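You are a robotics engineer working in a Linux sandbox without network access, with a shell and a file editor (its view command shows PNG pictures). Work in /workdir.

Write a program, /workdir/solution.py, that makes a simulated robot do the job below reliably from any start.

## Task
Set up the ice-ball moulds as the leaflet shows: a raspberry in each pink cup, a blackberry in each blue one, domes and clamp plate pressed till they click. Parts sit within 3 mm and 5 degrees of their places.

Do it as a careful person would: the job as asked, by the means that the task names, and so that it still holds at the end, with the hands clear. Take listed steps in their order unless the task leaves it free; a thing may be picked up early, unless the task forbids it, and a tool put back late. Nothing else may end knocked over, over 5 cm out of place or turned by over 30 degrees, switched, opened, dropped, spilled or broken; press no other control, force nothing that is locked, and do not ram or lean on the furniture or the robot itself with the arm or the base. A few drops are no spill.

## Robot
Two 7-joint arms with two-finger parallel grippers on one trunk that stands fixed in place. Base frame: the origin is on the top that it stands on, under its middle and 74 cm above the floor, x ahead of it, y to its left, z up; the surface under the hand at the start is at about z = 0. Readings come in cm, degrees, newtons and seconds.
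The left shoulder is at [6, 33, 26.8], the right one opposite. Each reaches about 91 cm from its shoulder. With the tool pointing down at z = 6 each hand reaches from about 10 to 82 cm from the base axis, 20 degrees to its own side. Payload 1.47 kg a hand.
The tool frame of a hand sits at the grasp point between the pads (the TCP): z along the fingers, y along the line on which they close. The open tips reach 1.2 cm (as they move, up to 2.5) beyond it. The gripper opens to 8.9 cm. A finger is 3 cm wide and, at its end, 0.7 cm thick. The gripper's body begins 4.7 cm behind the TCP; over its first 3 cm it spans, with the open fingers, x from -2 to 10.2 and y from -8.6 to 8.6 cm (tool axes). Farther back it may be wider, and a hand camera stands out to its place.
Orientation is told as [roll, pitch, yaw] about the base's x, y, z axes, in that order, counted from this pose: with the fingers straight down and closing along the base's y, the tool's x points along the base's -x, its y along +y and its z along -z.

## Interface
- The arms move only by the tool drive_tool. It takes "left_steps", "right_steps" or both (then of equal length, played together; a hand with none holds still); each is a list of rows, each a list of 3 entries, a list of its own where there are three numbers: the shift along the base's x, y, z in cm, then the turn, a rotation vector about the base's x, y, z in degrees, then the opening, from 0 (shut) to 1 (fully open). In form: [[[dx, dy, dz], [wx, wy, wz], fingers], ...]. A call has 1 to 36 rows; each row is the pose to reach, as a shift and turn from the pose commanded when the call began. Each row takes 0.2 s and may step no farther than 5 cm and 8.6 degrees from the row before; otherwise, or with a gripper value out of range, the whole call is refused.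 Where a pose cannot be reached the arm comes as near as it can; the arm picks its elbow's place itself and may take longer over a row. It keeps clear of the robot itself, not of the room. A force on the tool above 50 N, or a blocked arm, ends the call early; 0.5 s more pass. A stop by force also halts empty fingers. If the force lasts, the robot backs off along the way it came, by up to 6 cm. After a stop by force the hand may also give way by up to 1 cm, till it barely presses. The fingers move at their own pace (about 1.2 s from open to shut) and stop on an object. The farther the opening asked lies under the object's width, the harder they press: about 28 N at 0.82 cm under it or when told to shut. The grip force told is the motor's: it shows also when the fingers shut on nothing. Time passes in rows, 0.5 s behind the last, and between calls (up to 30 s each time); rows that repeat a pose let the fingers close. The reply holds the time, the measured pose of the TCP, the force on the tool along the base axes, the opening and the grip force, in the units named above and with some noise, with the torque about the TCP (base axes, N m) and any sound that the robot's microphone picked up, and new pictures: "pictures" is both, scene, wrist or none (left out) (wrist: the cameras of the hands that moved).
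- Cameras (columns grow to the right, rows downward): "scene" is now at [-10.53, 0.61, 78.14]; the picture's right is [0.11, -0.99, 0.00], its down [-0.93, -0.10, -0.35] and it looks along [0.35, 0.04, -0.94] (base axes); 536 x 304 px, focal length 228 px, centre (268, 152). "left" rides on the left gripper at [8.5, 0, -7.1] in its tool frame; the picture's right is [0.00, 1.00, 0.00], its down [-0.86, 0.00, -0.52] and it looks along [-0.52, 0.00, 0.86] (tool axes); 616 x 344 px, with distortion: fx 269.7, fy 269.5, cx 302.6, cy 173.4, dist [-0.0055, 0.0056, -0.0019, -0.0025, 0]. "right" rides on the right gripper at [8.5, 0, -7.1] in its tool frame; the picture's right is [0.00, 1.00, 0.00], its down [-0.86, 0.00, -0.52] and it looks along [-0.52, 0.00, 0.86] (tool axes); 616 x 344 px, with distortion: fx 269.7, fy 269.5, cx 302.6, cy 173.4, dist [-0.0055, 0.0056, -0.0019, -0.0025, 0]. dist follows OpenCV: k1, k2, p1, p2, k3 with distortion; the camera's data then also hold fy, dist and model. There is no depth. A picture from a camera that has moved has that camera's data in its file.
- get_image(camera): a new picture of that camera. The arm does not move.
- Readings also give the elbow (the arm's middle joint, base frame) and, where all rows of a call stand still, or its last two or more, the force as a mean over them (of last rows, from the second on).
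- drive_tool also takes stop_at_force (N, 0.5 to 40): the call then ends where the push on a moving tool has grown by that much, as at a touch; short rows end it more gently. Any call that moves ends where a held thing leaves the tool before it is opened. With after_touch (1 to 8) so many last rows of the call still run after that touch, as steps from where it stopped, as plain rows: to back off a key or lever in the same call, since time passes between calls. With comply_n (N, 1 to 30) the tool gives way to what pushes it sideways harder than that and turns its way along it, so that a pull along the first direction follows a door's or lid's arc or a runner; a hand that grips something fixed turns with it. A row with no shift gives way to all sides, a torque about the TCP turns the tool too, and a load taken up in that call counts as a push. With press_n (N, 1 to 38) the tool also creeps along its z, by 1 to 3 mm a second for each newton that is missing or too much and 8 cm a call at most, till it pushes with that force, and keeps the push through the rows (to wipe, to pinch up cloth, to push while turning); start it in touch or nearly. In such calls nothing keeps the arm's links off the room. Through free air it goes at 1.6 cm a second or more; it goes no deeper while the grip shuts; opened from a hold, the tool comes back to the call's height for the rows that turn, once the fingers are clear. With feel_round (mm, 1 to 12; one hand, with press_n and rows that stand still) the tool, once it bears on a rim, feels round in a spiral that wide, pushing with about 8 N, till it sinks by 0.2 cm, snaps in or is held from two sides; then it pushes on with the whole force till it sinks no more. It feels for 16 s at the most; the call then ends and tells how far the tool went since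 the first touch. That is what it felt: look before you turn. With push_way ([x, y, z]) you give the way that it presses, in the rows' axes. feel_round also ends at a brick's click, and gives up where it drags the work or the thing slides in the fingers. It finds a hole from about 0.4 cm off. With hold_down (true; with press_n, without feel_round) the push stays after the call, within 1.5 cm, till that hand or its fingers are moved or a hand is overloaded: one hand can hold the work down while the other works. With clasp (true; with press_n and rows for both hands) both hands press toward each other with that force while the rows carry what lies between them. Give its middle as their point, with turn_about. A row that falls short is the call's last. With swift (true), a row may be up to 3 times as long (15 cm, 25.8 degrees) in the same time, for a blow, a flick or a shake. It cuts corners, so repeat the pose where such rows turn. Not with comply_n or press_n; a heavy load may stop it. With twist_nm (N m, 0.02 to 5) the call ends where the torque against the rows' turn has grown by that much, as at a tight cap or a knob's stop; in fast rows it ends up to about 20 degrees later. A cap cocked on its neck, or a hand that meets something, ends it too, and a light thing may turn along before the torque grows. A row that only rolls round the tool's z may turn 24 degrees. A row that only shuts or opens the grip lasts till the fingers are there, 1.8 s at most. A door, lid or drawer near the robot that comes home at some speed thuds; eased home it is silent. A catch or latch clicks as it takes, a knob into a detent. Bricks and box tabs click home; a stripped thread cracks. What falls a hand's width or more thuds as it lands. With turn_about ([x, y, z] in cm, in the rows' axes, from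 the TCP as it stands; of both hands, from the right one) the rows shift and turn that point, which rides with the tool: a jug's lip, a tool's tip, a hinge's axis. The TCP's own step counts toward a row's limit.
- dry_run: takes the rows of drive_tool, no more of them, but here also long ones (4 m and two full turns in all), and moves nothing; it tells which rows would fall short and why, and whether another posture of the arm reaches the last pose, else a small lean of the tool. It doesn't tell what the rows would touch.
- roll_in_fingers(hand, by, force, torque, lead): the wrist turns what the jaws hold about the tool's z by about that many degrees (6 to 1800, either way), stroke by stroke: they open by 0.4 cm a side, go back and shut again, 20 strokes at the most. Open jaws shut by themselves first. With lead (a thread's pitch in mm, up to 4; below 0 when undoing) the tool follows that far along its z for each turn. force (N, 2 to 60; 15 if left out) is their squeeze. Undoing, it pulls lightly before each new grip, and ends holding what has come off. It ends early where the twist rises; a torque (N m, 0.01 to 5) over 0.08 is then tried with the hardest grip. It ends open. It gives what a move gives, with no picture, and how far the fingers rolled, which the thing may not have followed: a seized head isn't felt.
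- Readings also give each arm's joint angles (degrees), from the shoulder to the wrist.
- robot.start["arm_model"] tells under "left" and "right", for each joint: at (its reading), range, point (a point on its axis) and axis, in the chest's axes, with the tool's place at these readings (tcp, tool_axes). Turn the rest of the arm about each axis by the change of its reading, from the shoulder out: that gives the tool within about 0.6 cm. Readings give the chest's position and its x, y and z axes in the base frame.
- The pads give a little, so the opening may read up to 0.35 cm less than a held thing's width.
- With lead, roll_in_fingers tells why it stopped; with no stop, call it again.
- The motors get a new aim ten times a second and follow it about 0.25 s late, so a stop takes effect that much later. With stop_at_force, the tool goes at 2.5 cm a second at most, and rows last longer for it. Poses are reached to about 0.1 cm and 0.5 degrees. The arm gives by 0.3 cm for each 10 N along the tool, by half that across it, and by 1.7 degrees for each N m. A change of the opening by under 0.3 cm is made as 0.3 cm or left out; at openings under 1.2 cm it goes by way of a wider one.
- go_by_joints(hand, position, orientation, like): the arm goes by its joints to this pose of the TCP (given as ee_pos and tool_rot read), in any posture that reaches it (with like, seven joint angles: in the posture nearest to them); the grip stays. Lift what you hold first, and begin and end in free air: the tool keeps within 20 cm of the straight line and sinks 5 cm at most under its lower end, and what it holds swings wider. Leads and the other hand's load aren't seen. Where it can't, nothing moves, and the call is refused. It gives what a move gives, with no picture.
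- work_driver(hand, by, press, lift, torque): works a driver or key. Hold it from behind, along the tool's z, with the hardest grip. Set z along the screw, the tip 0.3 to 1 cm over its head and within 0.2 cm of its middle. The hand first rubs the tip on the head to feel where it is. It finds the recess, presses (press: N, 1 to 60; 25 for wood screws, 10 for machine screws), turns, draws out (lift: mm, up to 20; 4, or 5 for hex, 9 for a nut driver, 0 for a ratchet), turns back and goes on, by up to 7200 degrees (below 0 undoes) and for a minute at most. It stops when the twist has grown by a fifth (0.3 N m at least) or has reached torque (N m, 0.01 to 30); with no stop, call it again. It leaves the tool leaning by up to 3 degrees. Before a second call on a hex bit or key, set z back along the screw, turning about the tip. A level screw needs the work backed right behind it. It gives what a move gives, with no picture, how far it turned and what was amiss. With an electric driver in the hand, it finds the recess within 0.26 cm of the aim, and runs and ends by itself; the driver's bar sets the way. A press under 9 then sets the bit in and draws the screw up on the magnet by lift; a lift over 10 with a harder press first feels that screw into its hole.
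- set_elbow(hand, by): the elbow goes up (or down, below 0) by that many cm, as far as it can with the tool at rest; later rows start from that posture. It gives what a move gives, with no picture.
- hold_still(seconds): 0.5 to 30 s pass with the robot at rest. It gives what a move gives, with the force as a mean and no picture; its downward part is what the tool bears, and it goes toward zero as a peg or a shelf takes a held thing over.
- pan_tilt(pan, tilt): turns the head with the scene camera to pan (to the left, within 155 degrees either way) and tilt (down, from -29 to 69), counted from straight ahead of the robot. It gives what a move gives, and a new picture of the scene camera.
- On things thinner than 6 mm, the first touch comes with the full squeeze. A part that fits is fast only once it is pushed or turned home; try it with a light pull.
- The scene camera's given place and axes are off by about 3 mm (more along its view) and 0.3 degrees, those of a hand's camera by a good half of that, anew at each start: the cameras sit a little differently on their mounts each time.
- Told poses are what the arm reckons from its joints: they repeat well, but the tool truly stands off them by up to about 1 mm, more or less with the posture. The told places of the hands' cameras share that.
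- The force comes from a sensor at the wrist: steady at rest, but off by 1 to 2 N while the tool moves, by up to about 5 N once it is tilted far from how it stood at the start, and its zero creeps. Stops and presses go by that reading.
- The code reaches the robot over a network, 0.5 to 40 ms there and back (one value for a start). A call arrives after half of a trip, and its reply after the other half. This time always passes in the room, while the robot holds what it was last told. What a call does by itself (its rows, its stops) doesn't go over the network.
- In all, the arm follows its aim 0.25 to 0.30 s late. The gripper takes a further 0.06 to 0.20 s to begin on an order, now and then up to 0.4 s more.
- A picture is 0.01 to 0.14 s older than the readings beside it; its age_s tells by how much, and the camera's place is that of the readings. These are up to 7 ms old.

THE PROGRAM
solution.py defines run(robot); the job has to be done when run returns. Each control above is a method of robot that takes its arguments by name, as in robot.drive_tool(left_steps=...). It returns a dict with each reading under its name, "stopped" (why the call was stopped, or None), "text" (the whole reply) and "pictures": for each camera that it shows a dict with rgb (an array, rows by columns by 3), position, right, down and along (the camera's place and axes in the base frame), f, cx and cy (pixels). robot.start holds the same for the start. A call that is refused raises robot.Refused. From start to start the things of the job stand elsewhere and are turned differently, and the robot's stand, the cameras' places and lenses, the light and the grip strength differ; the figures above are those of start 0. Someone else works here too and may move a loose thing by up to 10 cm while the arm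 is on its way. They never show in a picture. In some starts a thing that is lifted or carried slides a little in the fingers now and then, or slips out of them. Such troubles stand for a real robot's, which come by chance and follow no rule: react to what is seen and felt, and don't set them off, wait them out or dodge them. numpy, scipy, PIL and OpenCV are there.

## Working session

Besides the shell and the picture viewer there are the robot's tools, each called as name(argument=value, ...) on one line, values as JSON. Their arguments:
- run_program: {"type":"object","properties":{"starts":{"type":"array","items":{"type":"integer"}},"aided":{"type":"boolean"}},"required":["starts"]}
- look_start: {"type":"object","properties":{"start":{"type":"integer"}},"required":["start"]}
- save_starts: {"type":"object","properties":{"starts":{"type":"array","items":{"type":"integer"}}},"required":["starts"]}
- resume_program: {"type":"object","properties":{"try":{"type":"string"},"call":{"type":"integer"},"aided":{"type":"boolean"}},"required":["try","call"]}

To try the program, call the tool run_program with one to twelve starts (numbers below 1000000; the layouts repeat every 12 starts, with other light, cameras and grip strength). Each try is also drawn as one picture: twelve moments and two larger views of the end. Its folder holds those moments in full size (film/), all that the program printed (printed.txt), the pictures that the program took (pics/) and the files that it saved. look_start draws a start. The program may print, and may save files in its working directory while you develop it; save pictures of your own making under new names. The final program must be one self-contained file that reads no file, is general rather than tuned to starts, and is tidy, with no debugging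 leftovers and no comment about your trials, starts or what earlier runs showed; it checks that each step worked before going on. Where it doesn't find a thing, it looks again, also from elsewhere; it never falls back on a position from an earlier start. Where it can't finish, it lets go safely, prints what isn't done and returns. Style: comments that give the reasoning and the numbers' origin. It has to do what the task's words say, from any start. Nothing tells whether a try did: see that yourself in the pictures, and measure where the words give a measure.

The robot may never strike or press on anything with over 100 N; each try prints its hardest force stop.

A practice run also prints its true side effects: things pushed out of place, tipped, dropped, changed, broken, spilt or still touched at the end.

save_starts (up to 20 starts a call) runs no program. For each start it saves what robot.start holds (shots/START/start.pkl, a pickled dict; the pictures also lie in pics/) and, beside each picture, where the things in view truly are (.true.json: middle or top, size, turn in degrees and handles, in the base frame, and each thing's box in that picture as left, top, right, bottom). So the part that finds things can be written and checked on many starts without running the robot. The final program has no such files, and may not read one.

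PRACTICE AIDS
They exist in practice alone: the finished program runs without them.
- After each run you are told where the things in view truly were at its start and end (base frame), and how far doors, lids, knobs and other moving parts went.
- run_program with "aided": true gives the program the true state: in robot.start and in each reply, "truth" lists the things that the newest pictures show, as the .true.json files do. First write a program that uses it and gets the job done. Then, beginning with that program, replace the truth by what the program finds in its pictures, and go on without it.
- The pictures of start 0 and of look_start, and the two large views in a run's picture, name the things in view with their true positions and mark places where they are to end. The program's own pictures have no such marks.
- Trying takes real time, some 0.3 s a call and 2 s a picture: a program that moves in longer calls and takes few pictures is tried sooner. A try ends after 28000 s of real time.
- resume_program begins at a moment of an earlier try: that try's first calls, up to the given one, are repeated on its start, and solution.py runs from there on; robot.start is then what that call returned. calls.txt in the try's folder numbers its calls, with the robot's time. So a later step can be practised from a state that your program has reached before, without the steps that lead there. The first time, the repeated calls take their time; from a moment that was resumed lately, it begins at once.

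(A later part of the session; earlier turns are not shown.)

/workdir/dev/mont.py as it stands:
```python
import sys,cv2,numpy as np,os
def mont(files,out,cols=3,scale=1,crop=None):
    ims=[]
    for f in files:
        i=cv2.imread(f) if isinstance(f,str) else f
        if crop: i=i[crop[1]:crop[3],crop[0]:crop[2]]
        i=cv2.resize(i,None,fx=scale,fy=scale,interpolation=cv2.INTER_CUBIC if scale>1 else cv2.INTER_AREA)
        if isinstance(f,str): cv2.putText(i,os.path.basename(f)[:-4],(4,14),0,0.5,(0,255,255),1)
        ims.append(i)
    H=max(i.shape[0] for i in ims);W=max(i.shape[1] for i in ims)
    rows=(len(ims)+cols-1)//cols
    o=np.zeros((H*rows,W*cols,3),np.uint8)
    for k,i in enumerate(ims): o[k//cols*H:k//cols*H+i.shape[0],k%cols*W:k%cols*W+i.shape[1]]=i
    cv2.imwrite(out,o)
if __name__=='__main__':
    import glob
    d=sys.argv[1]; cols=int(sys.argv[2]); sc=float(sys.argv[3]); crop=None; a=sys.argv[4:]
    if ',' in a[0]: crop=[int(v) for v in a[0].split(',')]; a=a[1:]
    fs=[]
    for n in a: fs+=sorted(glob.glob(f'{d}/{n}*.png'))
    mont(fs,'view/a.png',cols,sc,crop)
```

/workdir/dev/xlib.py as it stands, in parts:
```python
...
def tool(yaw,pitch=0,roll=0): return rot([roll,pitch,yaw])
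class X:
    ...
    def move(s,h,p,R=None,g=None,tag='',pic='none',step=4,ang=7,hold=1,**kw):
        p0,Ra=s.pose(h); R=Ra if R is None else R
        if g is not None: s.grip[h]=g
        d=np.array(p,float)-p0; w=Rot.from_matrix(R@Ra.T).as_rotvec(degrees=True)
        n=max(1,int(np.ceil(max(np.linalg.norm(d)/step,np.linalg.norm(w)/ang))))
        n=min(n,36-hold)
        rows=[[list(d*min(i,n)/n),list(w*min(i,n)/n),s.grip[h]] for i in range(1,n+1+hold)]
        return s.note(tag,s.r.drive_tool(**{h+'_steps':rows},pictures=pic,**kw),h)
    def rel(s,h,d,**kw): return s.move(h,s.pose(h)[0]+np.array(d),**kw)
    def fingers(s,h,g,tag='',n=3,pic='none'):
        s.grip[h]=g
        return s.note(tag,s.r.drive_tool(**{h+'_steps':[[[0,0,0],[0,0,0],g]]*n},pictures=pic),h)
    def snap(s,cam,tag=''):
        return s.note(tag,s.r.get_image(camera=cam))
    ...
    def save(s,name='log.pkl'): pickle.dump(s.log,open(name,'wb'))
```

View /workdir/view/a.png

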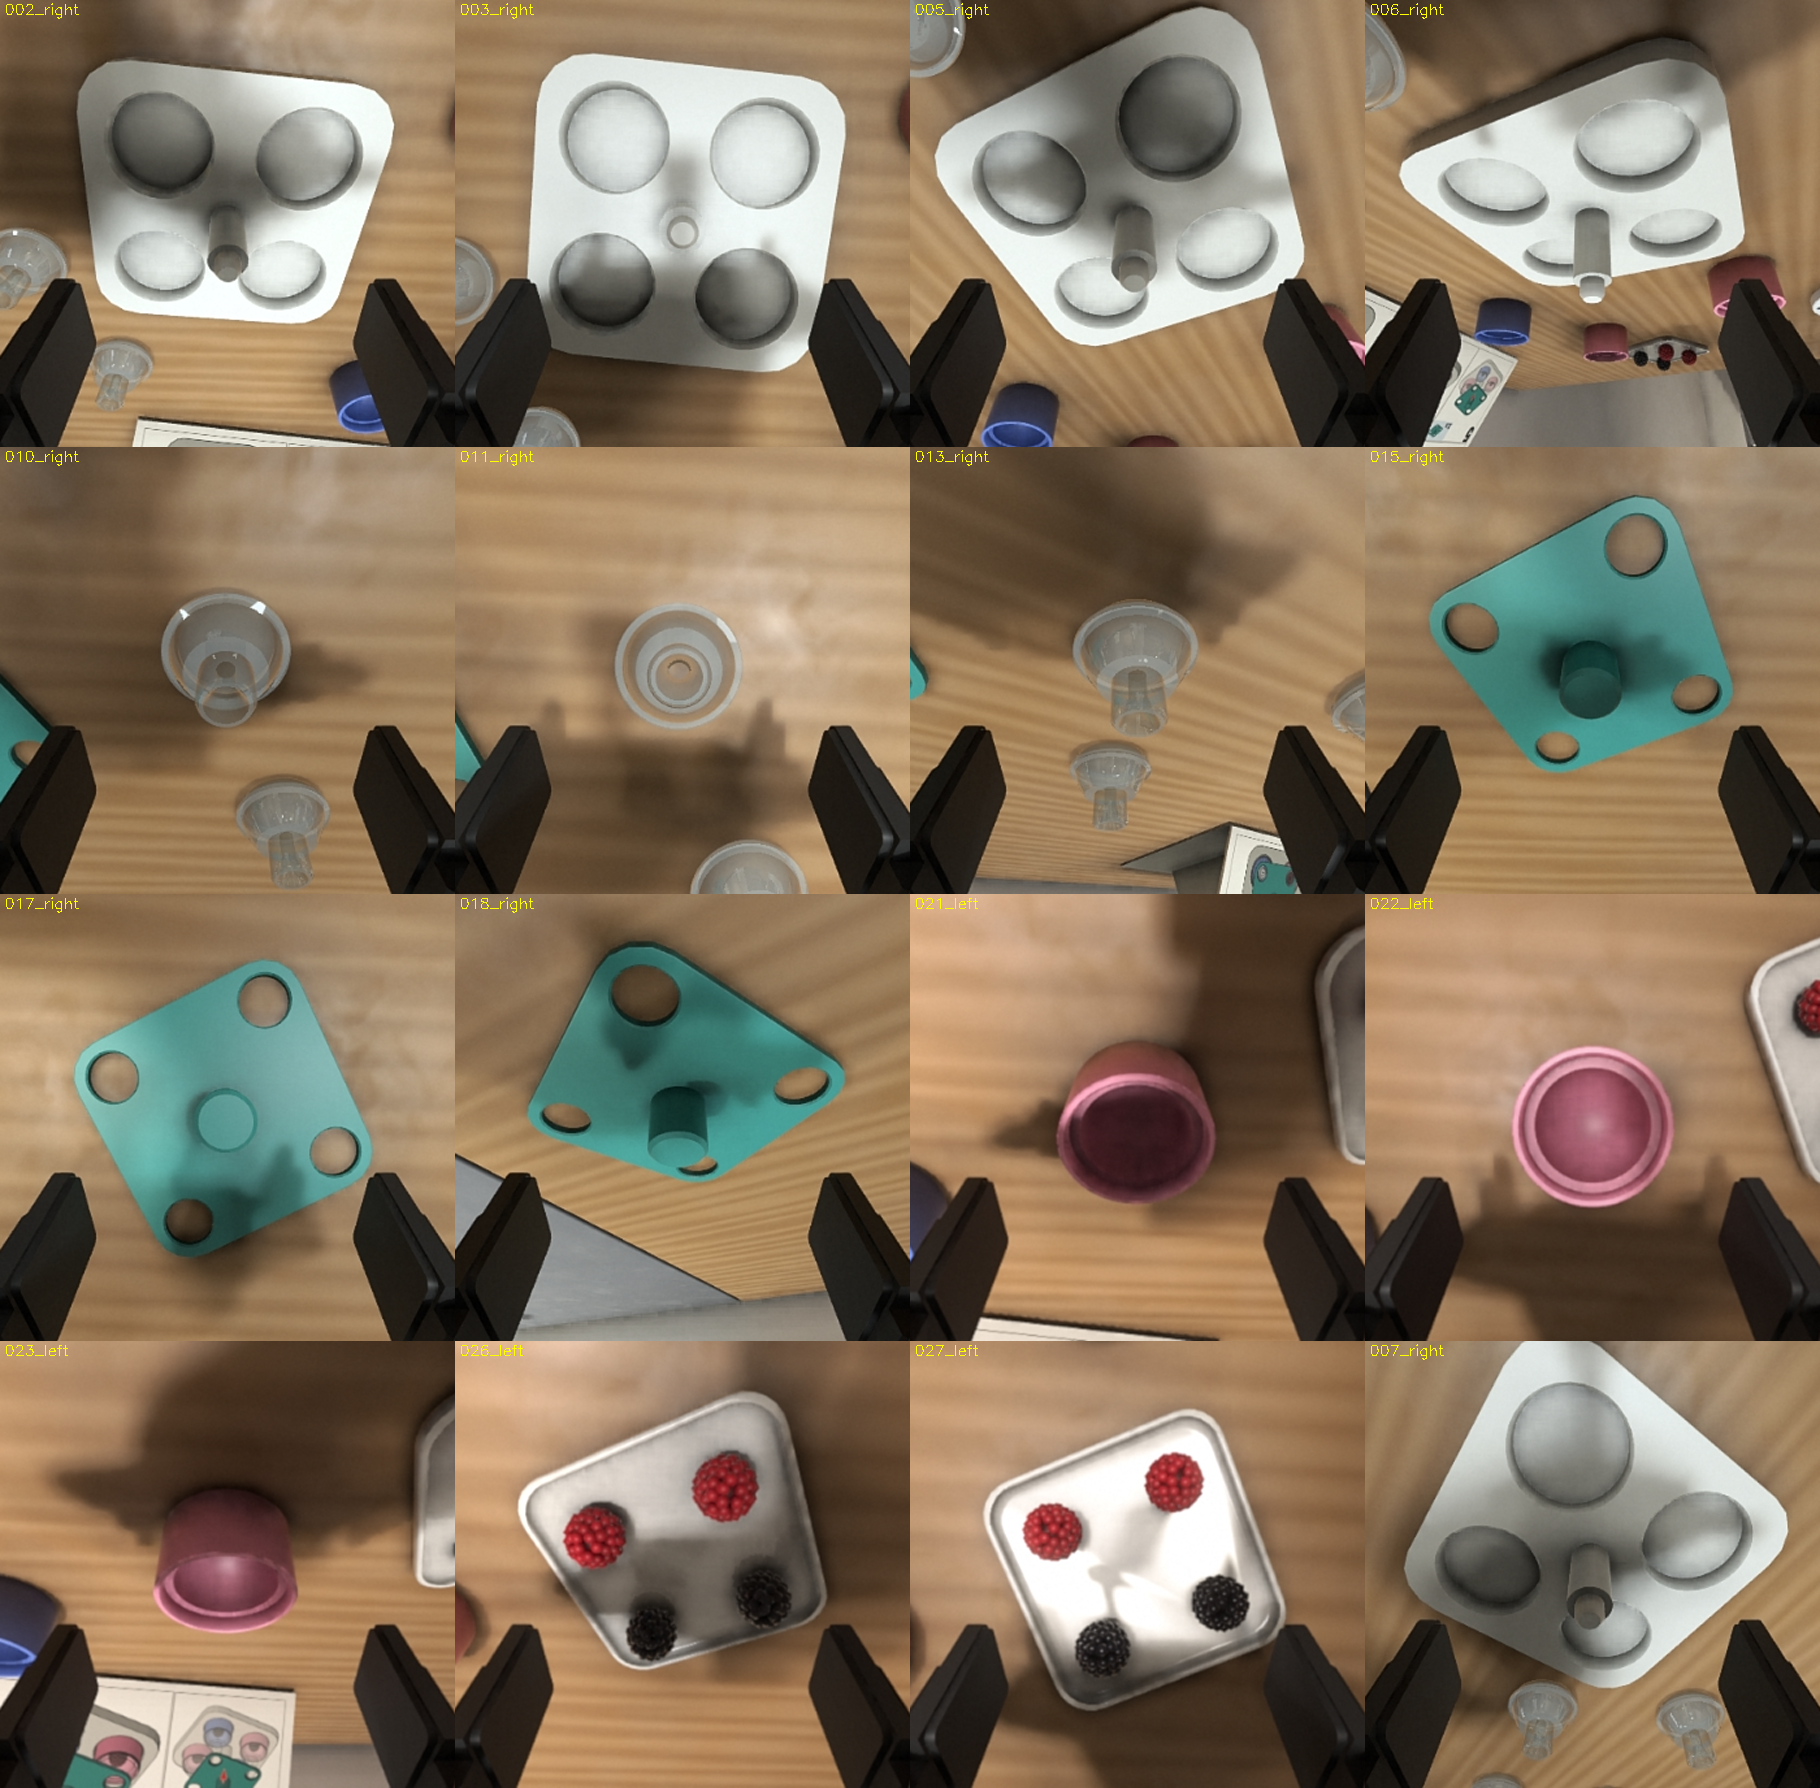

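```bash
cd /workdir; python3 dev/mont.py runs/003_start2/pics 2 1.5 031 032 033 034; cat runs/003_start2/pics/03[1-4]*.json
```

```text
{"position": [-9.65, 0.3, 78.86], "right": [0.0482, -0.9988, 0.0], "down": [-0.8871, -0.0428, -0.4595], "along": [0.459, 0.0221, -0.8882], "f": 203.0, "cx": 268.0, "cy": 152.0, "age_s": 0.024}{"position": [-16.0, 5.6, 78.23], "right": [1.0, -0.0003, 0.0], "down": [-0.0003, -0.9316, -0.3634], "along": [0.0001, 0.3634, -0.9316], "f": 203.0, "cx": 268.0, "cy": 152.0, "age_s": 0.049}{"position": [-20.85, -2.8, 78.23], "right": [-0.4992, 0.8665, 0.0], "down": [0.8071, 0.465, -0.3639], "along": [-0.3153, -0.1817, -0.9314], "f": 203.0, "cx": 268.0, "cy": 152.0, "age_s": 0.043}{"position": [-20.84, 2.79, 78.22], "right": [0.4999, 0.8661, 0.0], "down": [0.8071, -0.4659, -0.3626], "along": [-0.314, 0.1812, -0.932], "f": 203.0, "cx": 268.0, "cy": 152.0, "age_s": 0.027}
```

View /workdir/view/a.png

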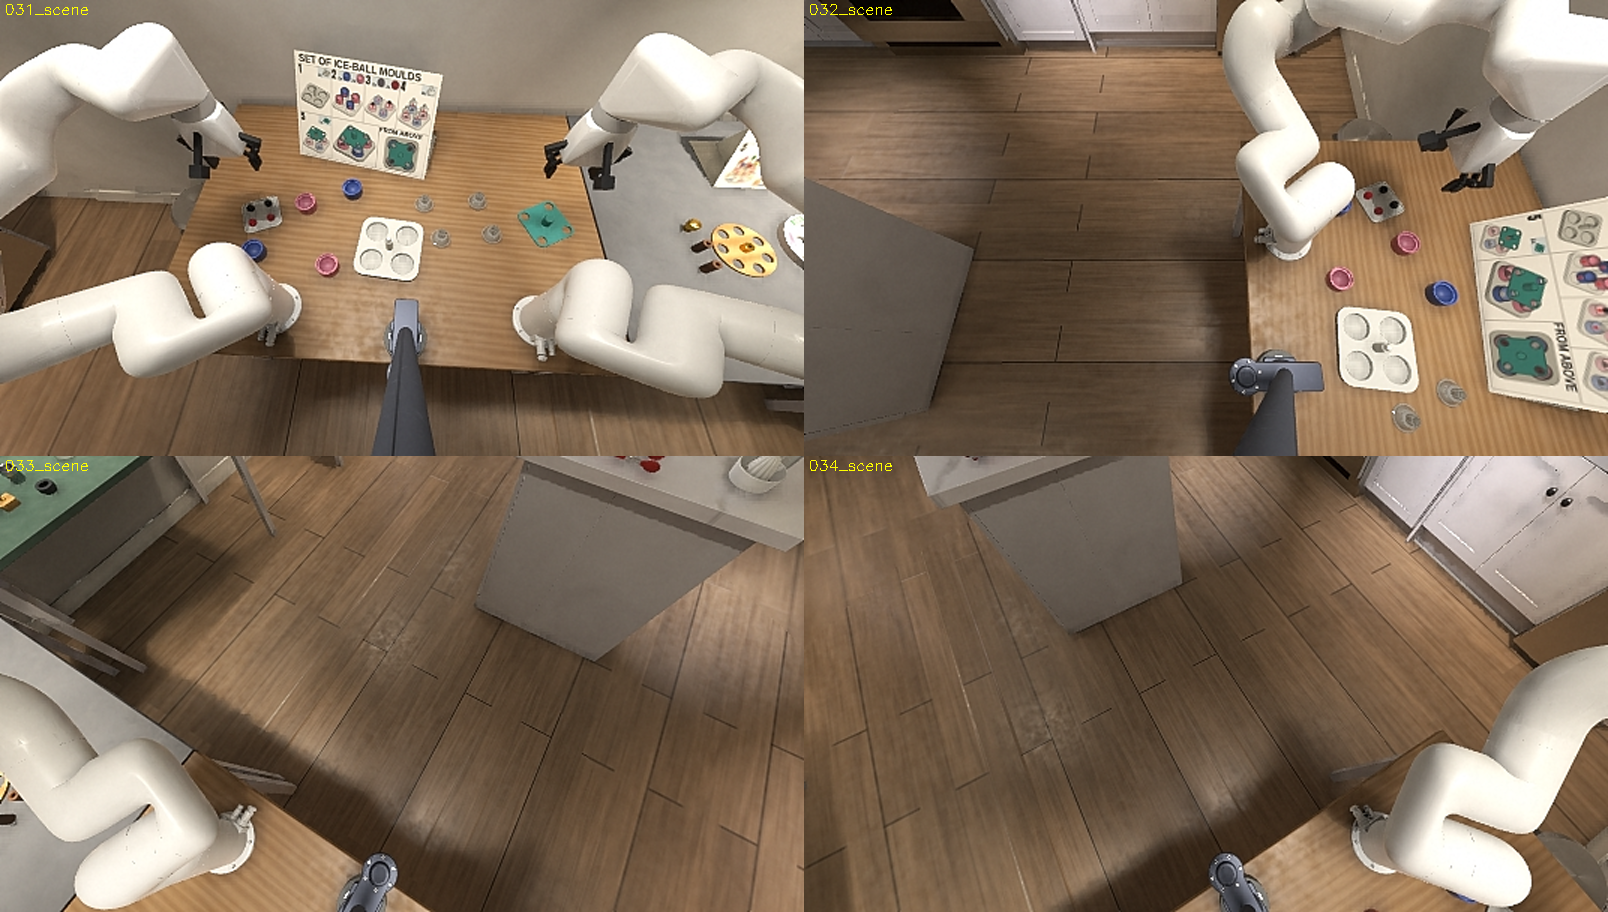

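View /workdir/runs/003_start2/film.png

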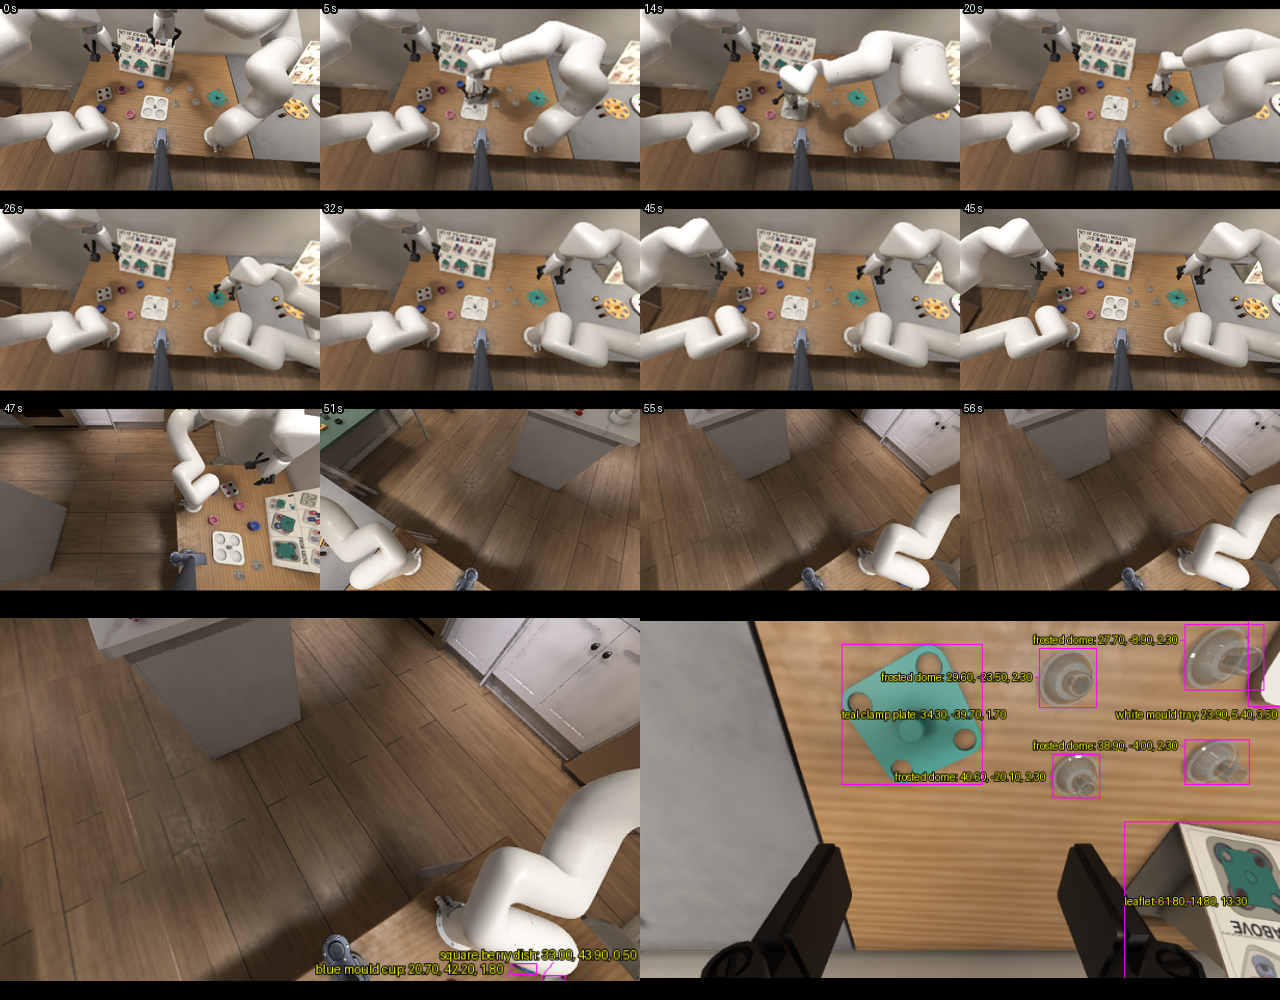

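```bash
cd /workdir; cat > dev/vis0.py <<'E'
import numpy as np, cv2, json, pickle
from scipy.ndimage import map_coordinates
from scipy.optimize import least_squares
class Cam:
    def __init__(s,p):
        s.rgb=p['rgb']; s.pos=np.array(p['position'],float); s.R=np.array([p['right'],p['down'],p['along']],float)
        s.f=np.array([p['f'],p.get('fy',p['f'])]); s.c=np.array([p['cx'],p['cy']]); s.k=np.array(p.get('dist',np.zeros(5)),float)
    def proj(s,P,dp=0):
        q=(np.asarray(P)-s.pos-dp)@s.R.T; x=q[...,0]/q[...,2]; y=q[...,1]/q[...,2]; r=x*x+y*y
        k1,k2,p1,p2,k3=s.k; a=1+r*(k1+r*(k2+r*k3))
        return np.stack([x*a+2*p1*x*y+p2*(r+2*x*x),y*a+p1*(r+2*y*y)+2*p2*x*y],-1)*s.f+s.c
    def ray(s,uv):
        K=np.array([[s.f[0],0,s.c[0]],[0,s.f[1],s.c[1]],[0,0,1]])
        n=cv2.undistortPoints(np.array(uv,float).reshape(-1,1,2),K,s.k)[:,0]
        return np.c_[n,np.ones(len(n))]@s.R
    def at(s,uv,z):
        d=s.ray(uv); return s.pos+d*((z-s.pos[2])/d[:,2:3])
    def top(s,c,z,half,res=0.025):
        g=np.arange(-half,half,res); X,Y=np.meshgrid(c[0]-g,c[1]-g,indexing='ij')
        uv=s.proj(np.stack([X,Y,np.full_like(X,z)],-1)).astype(np.float32)
        return cv2.remap(s.rgb,uv[...,0],uv[...,1],cv2.INTER_CUBIC)
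    def side(s,c,half,z0,z1,res=0.02):
        d=np.array(c[:2])-s.pos[:2]; d/=np.linalg.norm(d); e=np.array([d[1],-d[0]])
        Z,G=np.meshgrid(np.arange(z1,z0,-res),np.arange(-half,half,res),indexing='ij')
        uv=s.proj(np.stack([c[0]+G*e[0],c[1]+G*e[1],Z],-1)).astype(np.float32)
        return cv2.remap(s.rgb,uv[...,0],uv[...,1],cv2.INTER_CUBIC)
def load(f):
    p=json.load(open(f+'.json')); p['rgb']=cv2.imread(f+'.png')[...,::-1].copy(); return Cam(p)
def circ(c,r,z,n=72):
    a=np.linspace(0,2*np.pi,n,endpoint=False); return np.c_[c[0]+r*np.cos(a),c[1]+r*np.sin(a),np.full(n,z)]
def draw(cam,curves,scale=3,crop=None,dp=0):
    im=cv2.resize(cam.rgb[...,::-1],None,fx=scale,fy=scale,interpolation=cv2.INTER_CUBIC)
    for C in curves:
        for u in cam.proj(C,dp): cv2.circle(im,tuple(np.int32((u+.5)*scale-.5+.5)),1,(0,255,0),-1)
    if crop: im=im[crop[1]*scale:crop[3]*scale,crop[0]*scale:crop[2]*scale]
    return im
def edges(cam,C,w,dp=0):
    uv=cam.proj(C,dp); t=np.roll(uv,-1,0)-np.roll(uv,1,0); n=np.c_[t[:,1],-t[:,0]]; n/=np.linalg.norm(n,axis=1)[:,None]
    s=np.arange(-w-1,w+1.01,.25); P=uv[:,None]+n[:,None]*s[None,:,None]
    im=cv2.GaussianBlur(cam.rgb.astype(np.float32),(0,0),.6)
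    v=np.stack([map_coordinates(im[...,k],[P[...,1],P[...,0]],order=3,mode='nearest') for k in range(3)],-1)
    g=np.linalg.norm(v[:,4:]-v[:,:-4],axis=-1); s=s[2:-2]; i=g[:,1:-1].argmax(1)+1; r=np.arange(len(i))
    a,b,c=g[r,i-1],g[r,i],g[r,i+1]; o=s[i]+.25*np.clip(.5*(a-c)/np.minimum(a-2*b+c,-1e-6),-1,1)
    ok=(b>6)&(i>1)&(i<len(s)-2)
    return uv+n*o[:,None],n,ok
def fit(cams,model,p0,ws=(6,4,3,2,1.5),extra=None):
    p=np.array(p0,float)
    for w in ws:
        obs=[[edges(c,C,w) for C in model(p)] for c in cams]
        def res(p):
            M=model(p); return np.concatenate([(((c.proj(C)-e)*n).sum(1))[ok] for c,o in zip(cams,obs) for C,(e,n,ok) in zip(M,o)])
        r=least_squares(res,p,loss='cauchy',f_scale=.4); p=r.x
    return p,np.median(np.abs(r.fun)),len(r.fun)
E
cat > dev/m1.py <<'E'
import sys; sys.path.insert(0,'dev')
from vis0 import *
from mont import mont
np.set_printoptions(precision=3,suppress=True,linewidth=150)
D='runs/003_start2/pics/'
def rsq(c,yaw,h,r,z):
    P=[]
    for k in range(4):
        a=np.radians(yaw+90*k); u=np.array([np.cos(a),np.sin(a)]); v=np.array([-u[1],u[0]])
        P+=[c+u*h+v*t for t in np.linspace(-(h-r),h-r,20,endpoint=False)]
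        P+=[c+(u+v)*(h-r)+r*(u*np.cos(t)+v*np.sin(t)) for t in np.linspace(0,np.pi/2,6,endpoint=False)]
    return np.c_[np.array(P),np.full(len(P),z)]
def wells(c,yaw,a): return [c+a*2**.5*np.array([np.cos(np.radians(yaw+45+90*k)),np.sin(np.radians(yaw+45+90*k))]) for k in range(4)]
cams=[load(D+n+'_right') for n in ['002','003','005','006','007']]
def tray(p): return [rsq(p[:2],p[2],p[3],p[4],p[5])]+[circ(w,p[7],p[5]) for w in wells(p[:2],p[2],p[6])]
p,e,n=fit(cams,tray,[23.9,5.4,-96,8.8,2.6,1.8,4.5,3.1]); print('tray',p,e,n)
ims=[draw(c,tray(p)+[circ(p[:2],1.1,6.1),circ(p[:2],.7,7.1)]+[circ(w,2.95,.6) for w in wells(p[:2],p[2],p[6])],2,(130,0,480,290)) for c in cams[:4]]
cams=[load(D+n+'_right') for n in ['015','017','018']]
def plate(p): return [rsq(p[:2],p[2],p[3],p[4],p[5])]+[circ(w,p[7],p[5]) for w in wells(p[:2],p[2],p[6])]+[circ(p[:2],p[8],p[9])]
p,e,n=fit(cams,plate,[34.3,-39.7,116,6.3,1.8,.4,4.5,1.3,1.3,3.4]); print('plate',p,e,n)
ims+=[draw(c,plate(p),2,(130,0,480,290)) for c in cams[:2]]
mont(ims,'view/a.png',3)
E
python3 dev/m1.py
```

```text
tray [ 23.675   5.515 -95.87    8.805   3.109   1.396   4.326   3.143] 0.4324652777022122 1740
plate [ 34.109 -39.707 116.221   6.246   1.98    0.416   4.267   1.301   1.204   3.394] 0.4240323186261559 1264
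```

View /workdir/view/a.png

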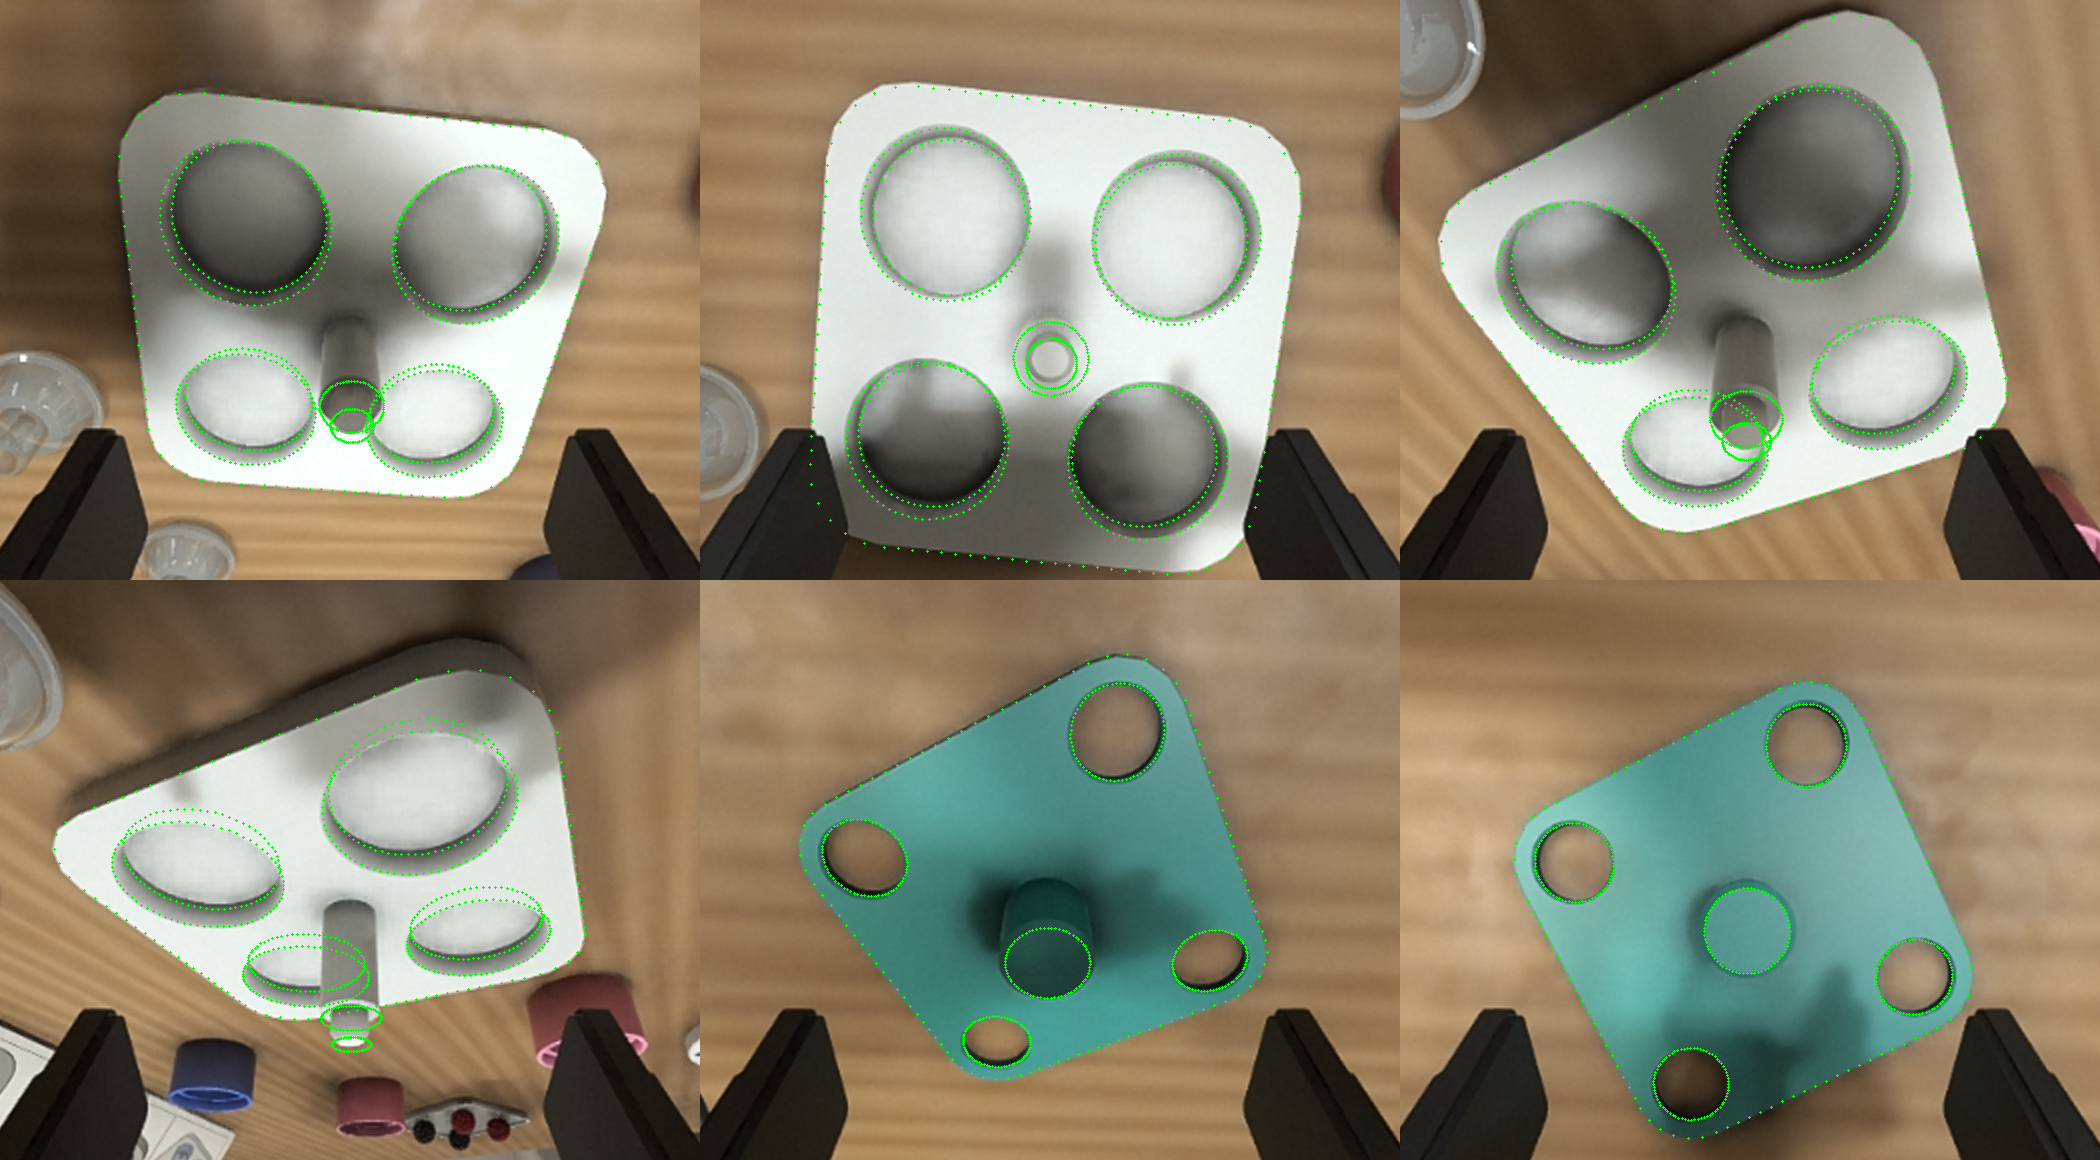

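```bash
cd /workdir; cat > dev/e2.py <<'E'
def run(robot):
    x=X(robot)
    try:
        x.move('right',[30,-12,24],tool(0),tag='r')
        x.move('left',[28,25,30],tool(-90),tag='l')
        x.move('left',[28,14,26],tool(-90,-59),tag='lside',pic='wrist')
        x.move('right',[30,-12,18],tool(0),tag='r'); x.snap('left')
        x.move('right',[30,-12,18],tool(90),tag='r'); x.snap('left')
        x.move('right',[28,-3,17],tool(90),tag='r'); x.snap('left')
        for g in (.65,.27,0):
            x.fingers('right',g,tag='g',pic='wrist'); x.snap('left')
        x.fingers('right',1)
        x.move('right',[28,-3,17],tool(0),tag='r'); x.snap('left')
        # dome
        x.move('right',[29.6,-23.5,15],tool(0),g=.6,tag='over dome')
        x.move('right',[29.6,-23.5,5.2],tag='at dome',pic='wrist')
        x.fingers('right',0,tag='shut',pic='wrist')
        x.move('right',[29.6,-23.5,17],tag='lift',pic='wrist')
        x.move('right',[28,3,21.5],tag='show'); x.snap('left')
        x.move('right',[28,3,21.5],tool(90),tag='show'); x.snap('left')
        x.move('right',[28,1,22],tool(90,-40),tag='show'); x.snap('left')
        x.move('right',[29.6,-23.5,17],tool(0),tag='back')
        x.move('right',[29.6,-23.5,5.25],tag='down'); x.fingers('right',.6); x.rel('right',[0,0,10])
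        # plate
        x.move('right',[34.3,-39.7,15],tool(0),g=.6,tag='over plate')
        x.move('right',[34.3,-39.7,3.6],tag='at plate',pic='wrist')
        x.fingers('right',0,tag='shut',pic='wrist')
        x.move('right',[34.3,-39.7,17],tag='lift',pic='wrist')
        x.move('right',[28,-3,21],tag='show'); x.snap('left')
        x.move('right',[28,-1,22],tool(90,-50),tag='show'); x.snap('left')
        x.move('right',[28,1,21],tool(90,-70),tag='show'); x.snap('left')
        x.move('right',[34.3,-39.7,17],tool(0),tag='back')
        x.move('right',[34.3,-39.7,3.65],tag='down'); x.fingers('right',.6); x.rel('right',[0,0,20])
        # mast
        x.move('left',[28,14,26],tool(-90,0),tag='l')
        x.move('left',[10,16,26],tool(-100,0),tag='l',pic='wrist')
        x.move('left',[-4,20,22],tool(-90,-30),tag='l',pic='wrist')
        x.move('left',[-10,24,30],tool(-90,-50),tag='l',pic='wrist')
        x.move('left',[10,16,26],tool(-100,0),tag='l')
        x.move('left',[25,8,22],tool(-160,-30),tag='l',pic='wrist')
    finally:
        x.save()
E
cat dev/xlib.py dev/e2.py > solution.py
```

```text
(no output)
```

run_program(starts=[2], aided=true)

```text
start 2: the program ran to its end; ended at 76 s after 52 calls; force stops 0; side effects: none; picture: runs/004_start2/film.png
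truly, at the start (base frame, cm): white mould tray middle [23.9, 5.4, 3.5], turned -96.0 degrees; pink mould cup middle [17.5, 21.4, 1.8], turned 161.0 degrees; large raspberry middle [29.7, 45.4, 1.6], turned -68.0 degrees; pink mould cup middle [36.4, 30.9, 1.8], turned -80.0 degrees; large raspberry middle [31.6, 40.6, 1.6], turned -18.0 degrees; blue mould cup middle [20.7, 42.2, 1.8], turned -20.0 degrees; large blackberry middle [36.4, 42.5, 1.6], turned 32.0 degrees; blue mould cup middle [42.3, 17.8, 1.8], turned -123.0 degrees; large blackberry middle [34.5, 47.3, 1.6], turned 82.0 degrees; frosted dome middle [27.7, -8.9, 2.3], turned -86.0 degrees; frosted dome middle [29.6, -23.5, 2.3], turned 72.0 degrees; frosted dome middle [40.6, -20.1, 2.3], turned -94.0 degrees; frosted dome middle [38.9, -4.0, 2.3], turned -178.0 degrees; teal clamp plate middle [34.3, -39.7, 1.7], turned 116.0 degrees; leaflet middle [61.8, 14.8, 13.3], turned -102.0 degrees; square berry dish middle [33.0, 43.9, 0.5], turned -68.0 degrees
truly, at the end (base frame, cm): white mould tray middle [23.9, 5.4, 3.5], turned -96.0 degrees; pink mould cup middle [17.5, 21.4, 1.8], turned 161.0 degrees; pink mould cup middle [36.4, 30.9, 1.8], turned -80.0 degrees; blue mould cup middle [20.7, 42.2, 1.8], turned -20.0 degrees; frosted dome middle [27.7, -8.9, 2.3], turned -86.0 degrees; frosted dome middle [29.7, -23.5, 2.3], turned 72.0 degrees; frosted dome middle [40.6, -20.1, 2.3], turned -94.0 degrees; frosted dome middle [38.9, -4.0, 2.3], turned -178.0 degrees; teal clamp plate middle [34.3, -39.6, 1.7], turned 116.0 degrees; square berry dish middle [33.0, 43.9, 0.5], turned -68.0 degrees
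[]
 t 45.7 [29.55, -23.43, 15.22] [0.2, -0.1, 0.0] F [0.2, 0.2, 0.3] w 5.31 0.1 q [89.9, -79.1, -57.9, 158.6, -56.3, 90.5, -108.1]   []
over plate t 47.5 [34.36, -39.79, 15.01] [0.2, 0.0, -0.1] F [0.0, 0.2, 0.4] w 5.31 0.0 q [69.0, -89.7, -63.3, 151.0, -66.0, 102.2, -137.2]   []
at plate t 48.8 [34.3, -39.62, 3.62] [0.1, 0.1, -0.1] F [0.0, 0.1, 0.1] w 5.31 0.1 q [64.2, -92.8, -86.6, 157.5, -87.8, 93.9, -138.3]   []
shut t 50.6 [34.31, -39.61, 3.62] [0.1, 0.0, -0.1] F [0.2, -0.2, 0.5] w 2.79 28.0 q [64.2, -92.8, -86.6, 157.5, -87.8, 93.8, -138.3]   []
lift t 52.1 [34.26, -39.69, 17.0] [0.1, 0.0, 0.0] F [0.2, 0.0, -0.5] w 2.79 28.0 q [70.1, -88.7, -59.8, 149.3, -62.7, 103.6, -136.9]   []
show t 55.0 [28.01, -3.04, 20.99] [-0.1, 0.2, 0.0] F [0.0, 0.1, -0.5] w 2.79 27.9 q [130.3, -47.4, -63.2, 134.7, -42.4, 76.2, -90.6]   []
show t 58.8 [28.01, -0.96, 22.01] [0.5, -49.6, 88.9] F [1.0, -0.7, -0.5] w 2.79 27.6 q [116.5, -115.9, -75.9, 159.6, -90.0, 69.5, -175.6]   []
show t 59.6 [27.88, -0.78, 21.98] [0.6, -50.5, 88.7] F [0.9, -0.6, -0.8] w 2.79 27.9 q [116.0, -116.3, -77.0, 160.0, -90.9, 68.6, -175.7]   []
back t 63.4 [34.29, -39.67, 17.07] [-0.2, -0.2, -0.3] F [-0.1, 0.1, -0.2] w 2.79 27.8 q [64.8, -79.7, -59.8, 150.2, -59.0, 95.2, -140.5]   []
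down t 65.0 [34.27, -39.63, 3.64] [-0.2, 0.0, -0.2] F [-0.1, 0.0, 0.4] w 2.79 28.1 q [63.6, -81.4, -86.7, 157.8, -83.8, 83.4, -138.6]   []
 t 66.5 [34.27, -39.62, 3.64] [-0.1, 0.0, -0.2] F [-0.1, 0.0, 0.1] w 5.37 0.1 q [63.6, -81.4, -86.7, 157.8, -83.8, 83.3, -138.6]   []
 t 68.3 [34.32, -39.6, 23.64] [-0.1, -0.2, -0.2] F [0.1, 0.0, -0.1] w 5.37 0.1 q [67.4, -76.5, -50.6, 142.5, -50.2, 100.9, -141.1]   []
l t 69.8 [28.05, 13.98, 26.01] [-0.1, 0.4, -89.9] F [0.1, 0.1, -0.1] w 8.88 0.1 q [139.1, -91.2, -45.6, 136.3, -55.2, 120.2, -165.4]   []
l t 71.6 [9.97, 16.09, 25.98] [0.0, -0.3, -99.9] F [0.5, -0.2, 0.0] w 8.88 0.1 q [145.4, -87.2, -30.9, 153.1, -33.3, 109.9, -148.9]   []
l t 72.5 [7.27, 16.75, 25.23] [0.5, -5.9, -98.1] F [0.2, -0.2, -0.1] w 8.88 0.1 q [144.0, -91.0, -25.2, 159.0, -31.0, 105.5, -144.7]   []
l t 73.3 [7.27, 16.74, 25.25] [0.4, -5.9, -98.1] F [0.2, -0.1, 0.0] w 8.88 0.1 q [144.0, -91.0, -25.3, 158.9, -31.0, 105.5, -144.7]   []
l t 74.2 [10.03, 16.0, 25.96] [-0.1, 0.0, -100.0] F [0.1, 0.1, 0.1] w 8.88 0.0 q [145.6, -86.8, -31.3, 152.8, -33.4, 109.9, -149.0]   []
l t 75.8 [16.72, 12.4, 24.25] [-4.3, -13.5, -125.8] F [-0.3, -0.1, -0.3] w 8.88 0.0 q [157.3, -115.7, -37.6, 147.7, -51.3, 124.7, -175.3]   []
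```

```bash
cd /workdir; cut -c1-170 runs/004_start2/printed.txt | head -24; ls runs/004_start2/pics/*.png | xargs -n1 basename | tr '\n' ' '; python3 dev/mont.py runs/004_start2/pics 4 0.8 00[1-9]_left 0[1-9]?_left
```

```text
r t 1.9 [30.03, -12.03, 23.99] [0.0, -0.2, 0.1] F [-0.1, 0.1, 0.2] w 8.88 0.0 q [30.9, -30.9, 8.9, 143.2, 4.8, 67.4, -143.3]   []
l t 5.3 [27.99, 25.01, 30.06] [0.3, -0.2, -90.2] F [-0.1, 0.0, 0.0] w 8.88 0.0 q [124.2, -95.1, -33.0, 136.4, -45.3, 129.7, -175.5]   []
lside t 6.7 [27.93, 20.65, 28.49] [0.0, -22.9, -90.1] F [-0.1, -0.2, -0.3] w 8.88 0.0 q [125.1, -115.9, -31.1, 145.7, -52.9, 119.9, -175.6]   []
r t 7.8 [29.98, -11.98, 17.98] [0.0, 0.2, 0.1] F [0.1, -0.1, 0.5] w 8.88 0.0 q [31.5, -26.9, 9.2, 150.4, 5.2, 56.5, -143.2]   []
r t 11.2 [29.99, -11.93, 17.96] [0.3, 0.0, 89.8] F [0.0, -0.1, 0.5] w 8.88 0.0 q [126.0, -80.5, -61.7, 143.9, -61.0, 98.1, -175.4]   []
r t 12.6 [28.01, -3.03, 16.99] [-0.1, 0.1, 89.7] F [0.1, -0.1, 0.2] w 8.88 0.1 q [143.8, -72.6, -68.9, 136.1, -63.0, 91.4, -166.2]   []
g t 14.4 [28.01, -3.05, 17.0] [-0.1, 0.0, 89.9] F [0.0, -0.1, 0.1] w 5.79 0.1 q [143.7, -72.7, -68.8, 136.2, -63.1, 91.4, -166.4]   []
g t 16.2 [28.01, -3.05, 17.0] [-0.1, 0.0, 89.9] F [0.2, 0.0, 0.1] w 2.4 0.0 q [143.7, -72.7, -68.8, 136.2, -63.1, 91.4, -166.4]   []
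g t 17.8 [28.01, -3.05, 16.99] [-0.1, 0.0, 89.9] F [0.1, -0.2, 0.1] w 0.0 22.5 q [143.7, -72.7, -68.8, 136.2, -63.1, 91.4, -166.4]   []
 t 20.2 [28.01, -3.05, 16.98] [-0.1, 0.0, 89.9] F [0.1, 0.0, 0.2] w 8.88 0.0 q [143.7, -72.7, -68.8, 136.2, -63.1, 91.4, -166.4]   []
r t 23.5 [27.99, -3.01, 17.01] [-0.2, 0.0, 0.1] F [0.0, -0.1, 0.2] w 8.88 0.0 q [137.0, -56.7, -69.9, 137.4, -53.4, 78.1, -83.6]   []
over dome t 25.5 [29.57, -23.51, 15.07] [0.3, -0.2, 0.0] F [-0.2, 0.1, 0.2] w 5.37 0.0 q [91.7, -82.3, -58.7, 158.5, -58.2, 93.4, -106.6]   []
at dome t 26.8 [29.56, -23.54, 5.2] [0.1, -0.1, 0.0] F [0.2, 0.2, 0.3] w 5.37 0.1 q [89.6, -81.0, -81.1, 164.8, -79.2, 83.5, -105.5]   []
shut t 28.8 [29.56, -23.53, 5.2] [0.1, -0.2, 0.0] F [0.1, 0.4, 0.7] w 2.16 27.7 q [89.6, -81.0, -81.1, 164.8, -79.2, 83.5, -105.5]   []
lift t 30.2 [29.63, -23.45, 17.0] [0.2, -0.1, 0.0] F [-0.2, 0.1, -0.1] w 2.16 27.6 q [92.9, -81.7, -55.4, 156.3, -54.9, 95.2, -106.5]   []
show t 32.3 [28.01, 3.07, 21.51] [0.3, -0.1, 0.1] F [0.2, 0.0, 0.0] w 2.16 27.6 q [147.8, -47.3, -72.3, 124.8, -45.8, 77.9, -85.3]   []
show t 35.7 [28.03, 2.95, 21.5] [-0.2, 0.1, 89.8] F [0.0, 0.2, 0.0] w 2.16 27.8 q [155.7, -64.7, -69.7, 122.8, -58.2, 92.0, -166.1]   []
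show t 37.7 [27.93, 0.95, 21.98] [-0.3, -40.1, 90.1] F [0.8, -0.3, 0.0] w 2.16 27.7 q [124.8, -94.9, -70.0, 153.1, -80.8, 63.7, -170.3]   []
back t 41.3 [29.62, -23.52, 17.01] [0.2, 0.0, 0.0] F [0.4, 0.3, 0.3] w 2.16 27.5 q [90.4, -78.6, -54.8, 156.5, -53.2, 92.3, -108.5]   []
down t 42.6 [29.61, -23.53, 5.2] [0.2, 0.0, 0.0] F [0.0, 0.0, 0.3] w 2.16 28.4 q [89.0, -76.8, -80.6, 164.8, -77.4, 79.5, -106.3]   []
 t 44.4 [29.61, -23.52, 5.2] [0.2, 0.0, 0.0] F [0.0, 0.2, 0.2] w 5.31 0.1 q [89.0, -76.8, -80.6, 164.8, -77.4, 79.5, -106.3]   []
 t 45.7 [29.55, -23.43, 15.22] [0.2, -0.1, 0.0] F [0.2, 0.2, 0.3] w 5.31 0.1 q [89.9, -79.1, -57.9, 158.6, -56.3, 90.5, -108.1]   []
over plate t 47.5 [34.36, -39.79, 15.01] [0.2, 0.0, -0.1] F [0.0, 0.2, 0.4] w 5.31 0.0 q [69.0, -89.7, -63.3, 151.0, -66.0, 102.2, -137.2]   []
at plate t 48.8 [34.3, -39.62, 3.62] [0.1, 0.1, -0.1] F [0.0, 0.1, 0.1] w 5.31 0.1 q [64.2, -92.8, -86.6, 157.5, -87.8, 93.9, -138.3]   []
000_left.png 000_right.png 000_scene.png 004_left.png 006_left.png 009_left.png 011_left.png 012_right.png 013_left.png 014_right.png 015_left.png 016_right.png 018_left.png 022_left.png 024_right.png 025_right.png 027_right.png 029_left.png 032_left.png 034_left.png 042_right.png 043_right.png 044_right.png 047_left.png 049_left.png 051_left.png 059_left.png 060_left.png 061_left.png 063_left.png 
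```

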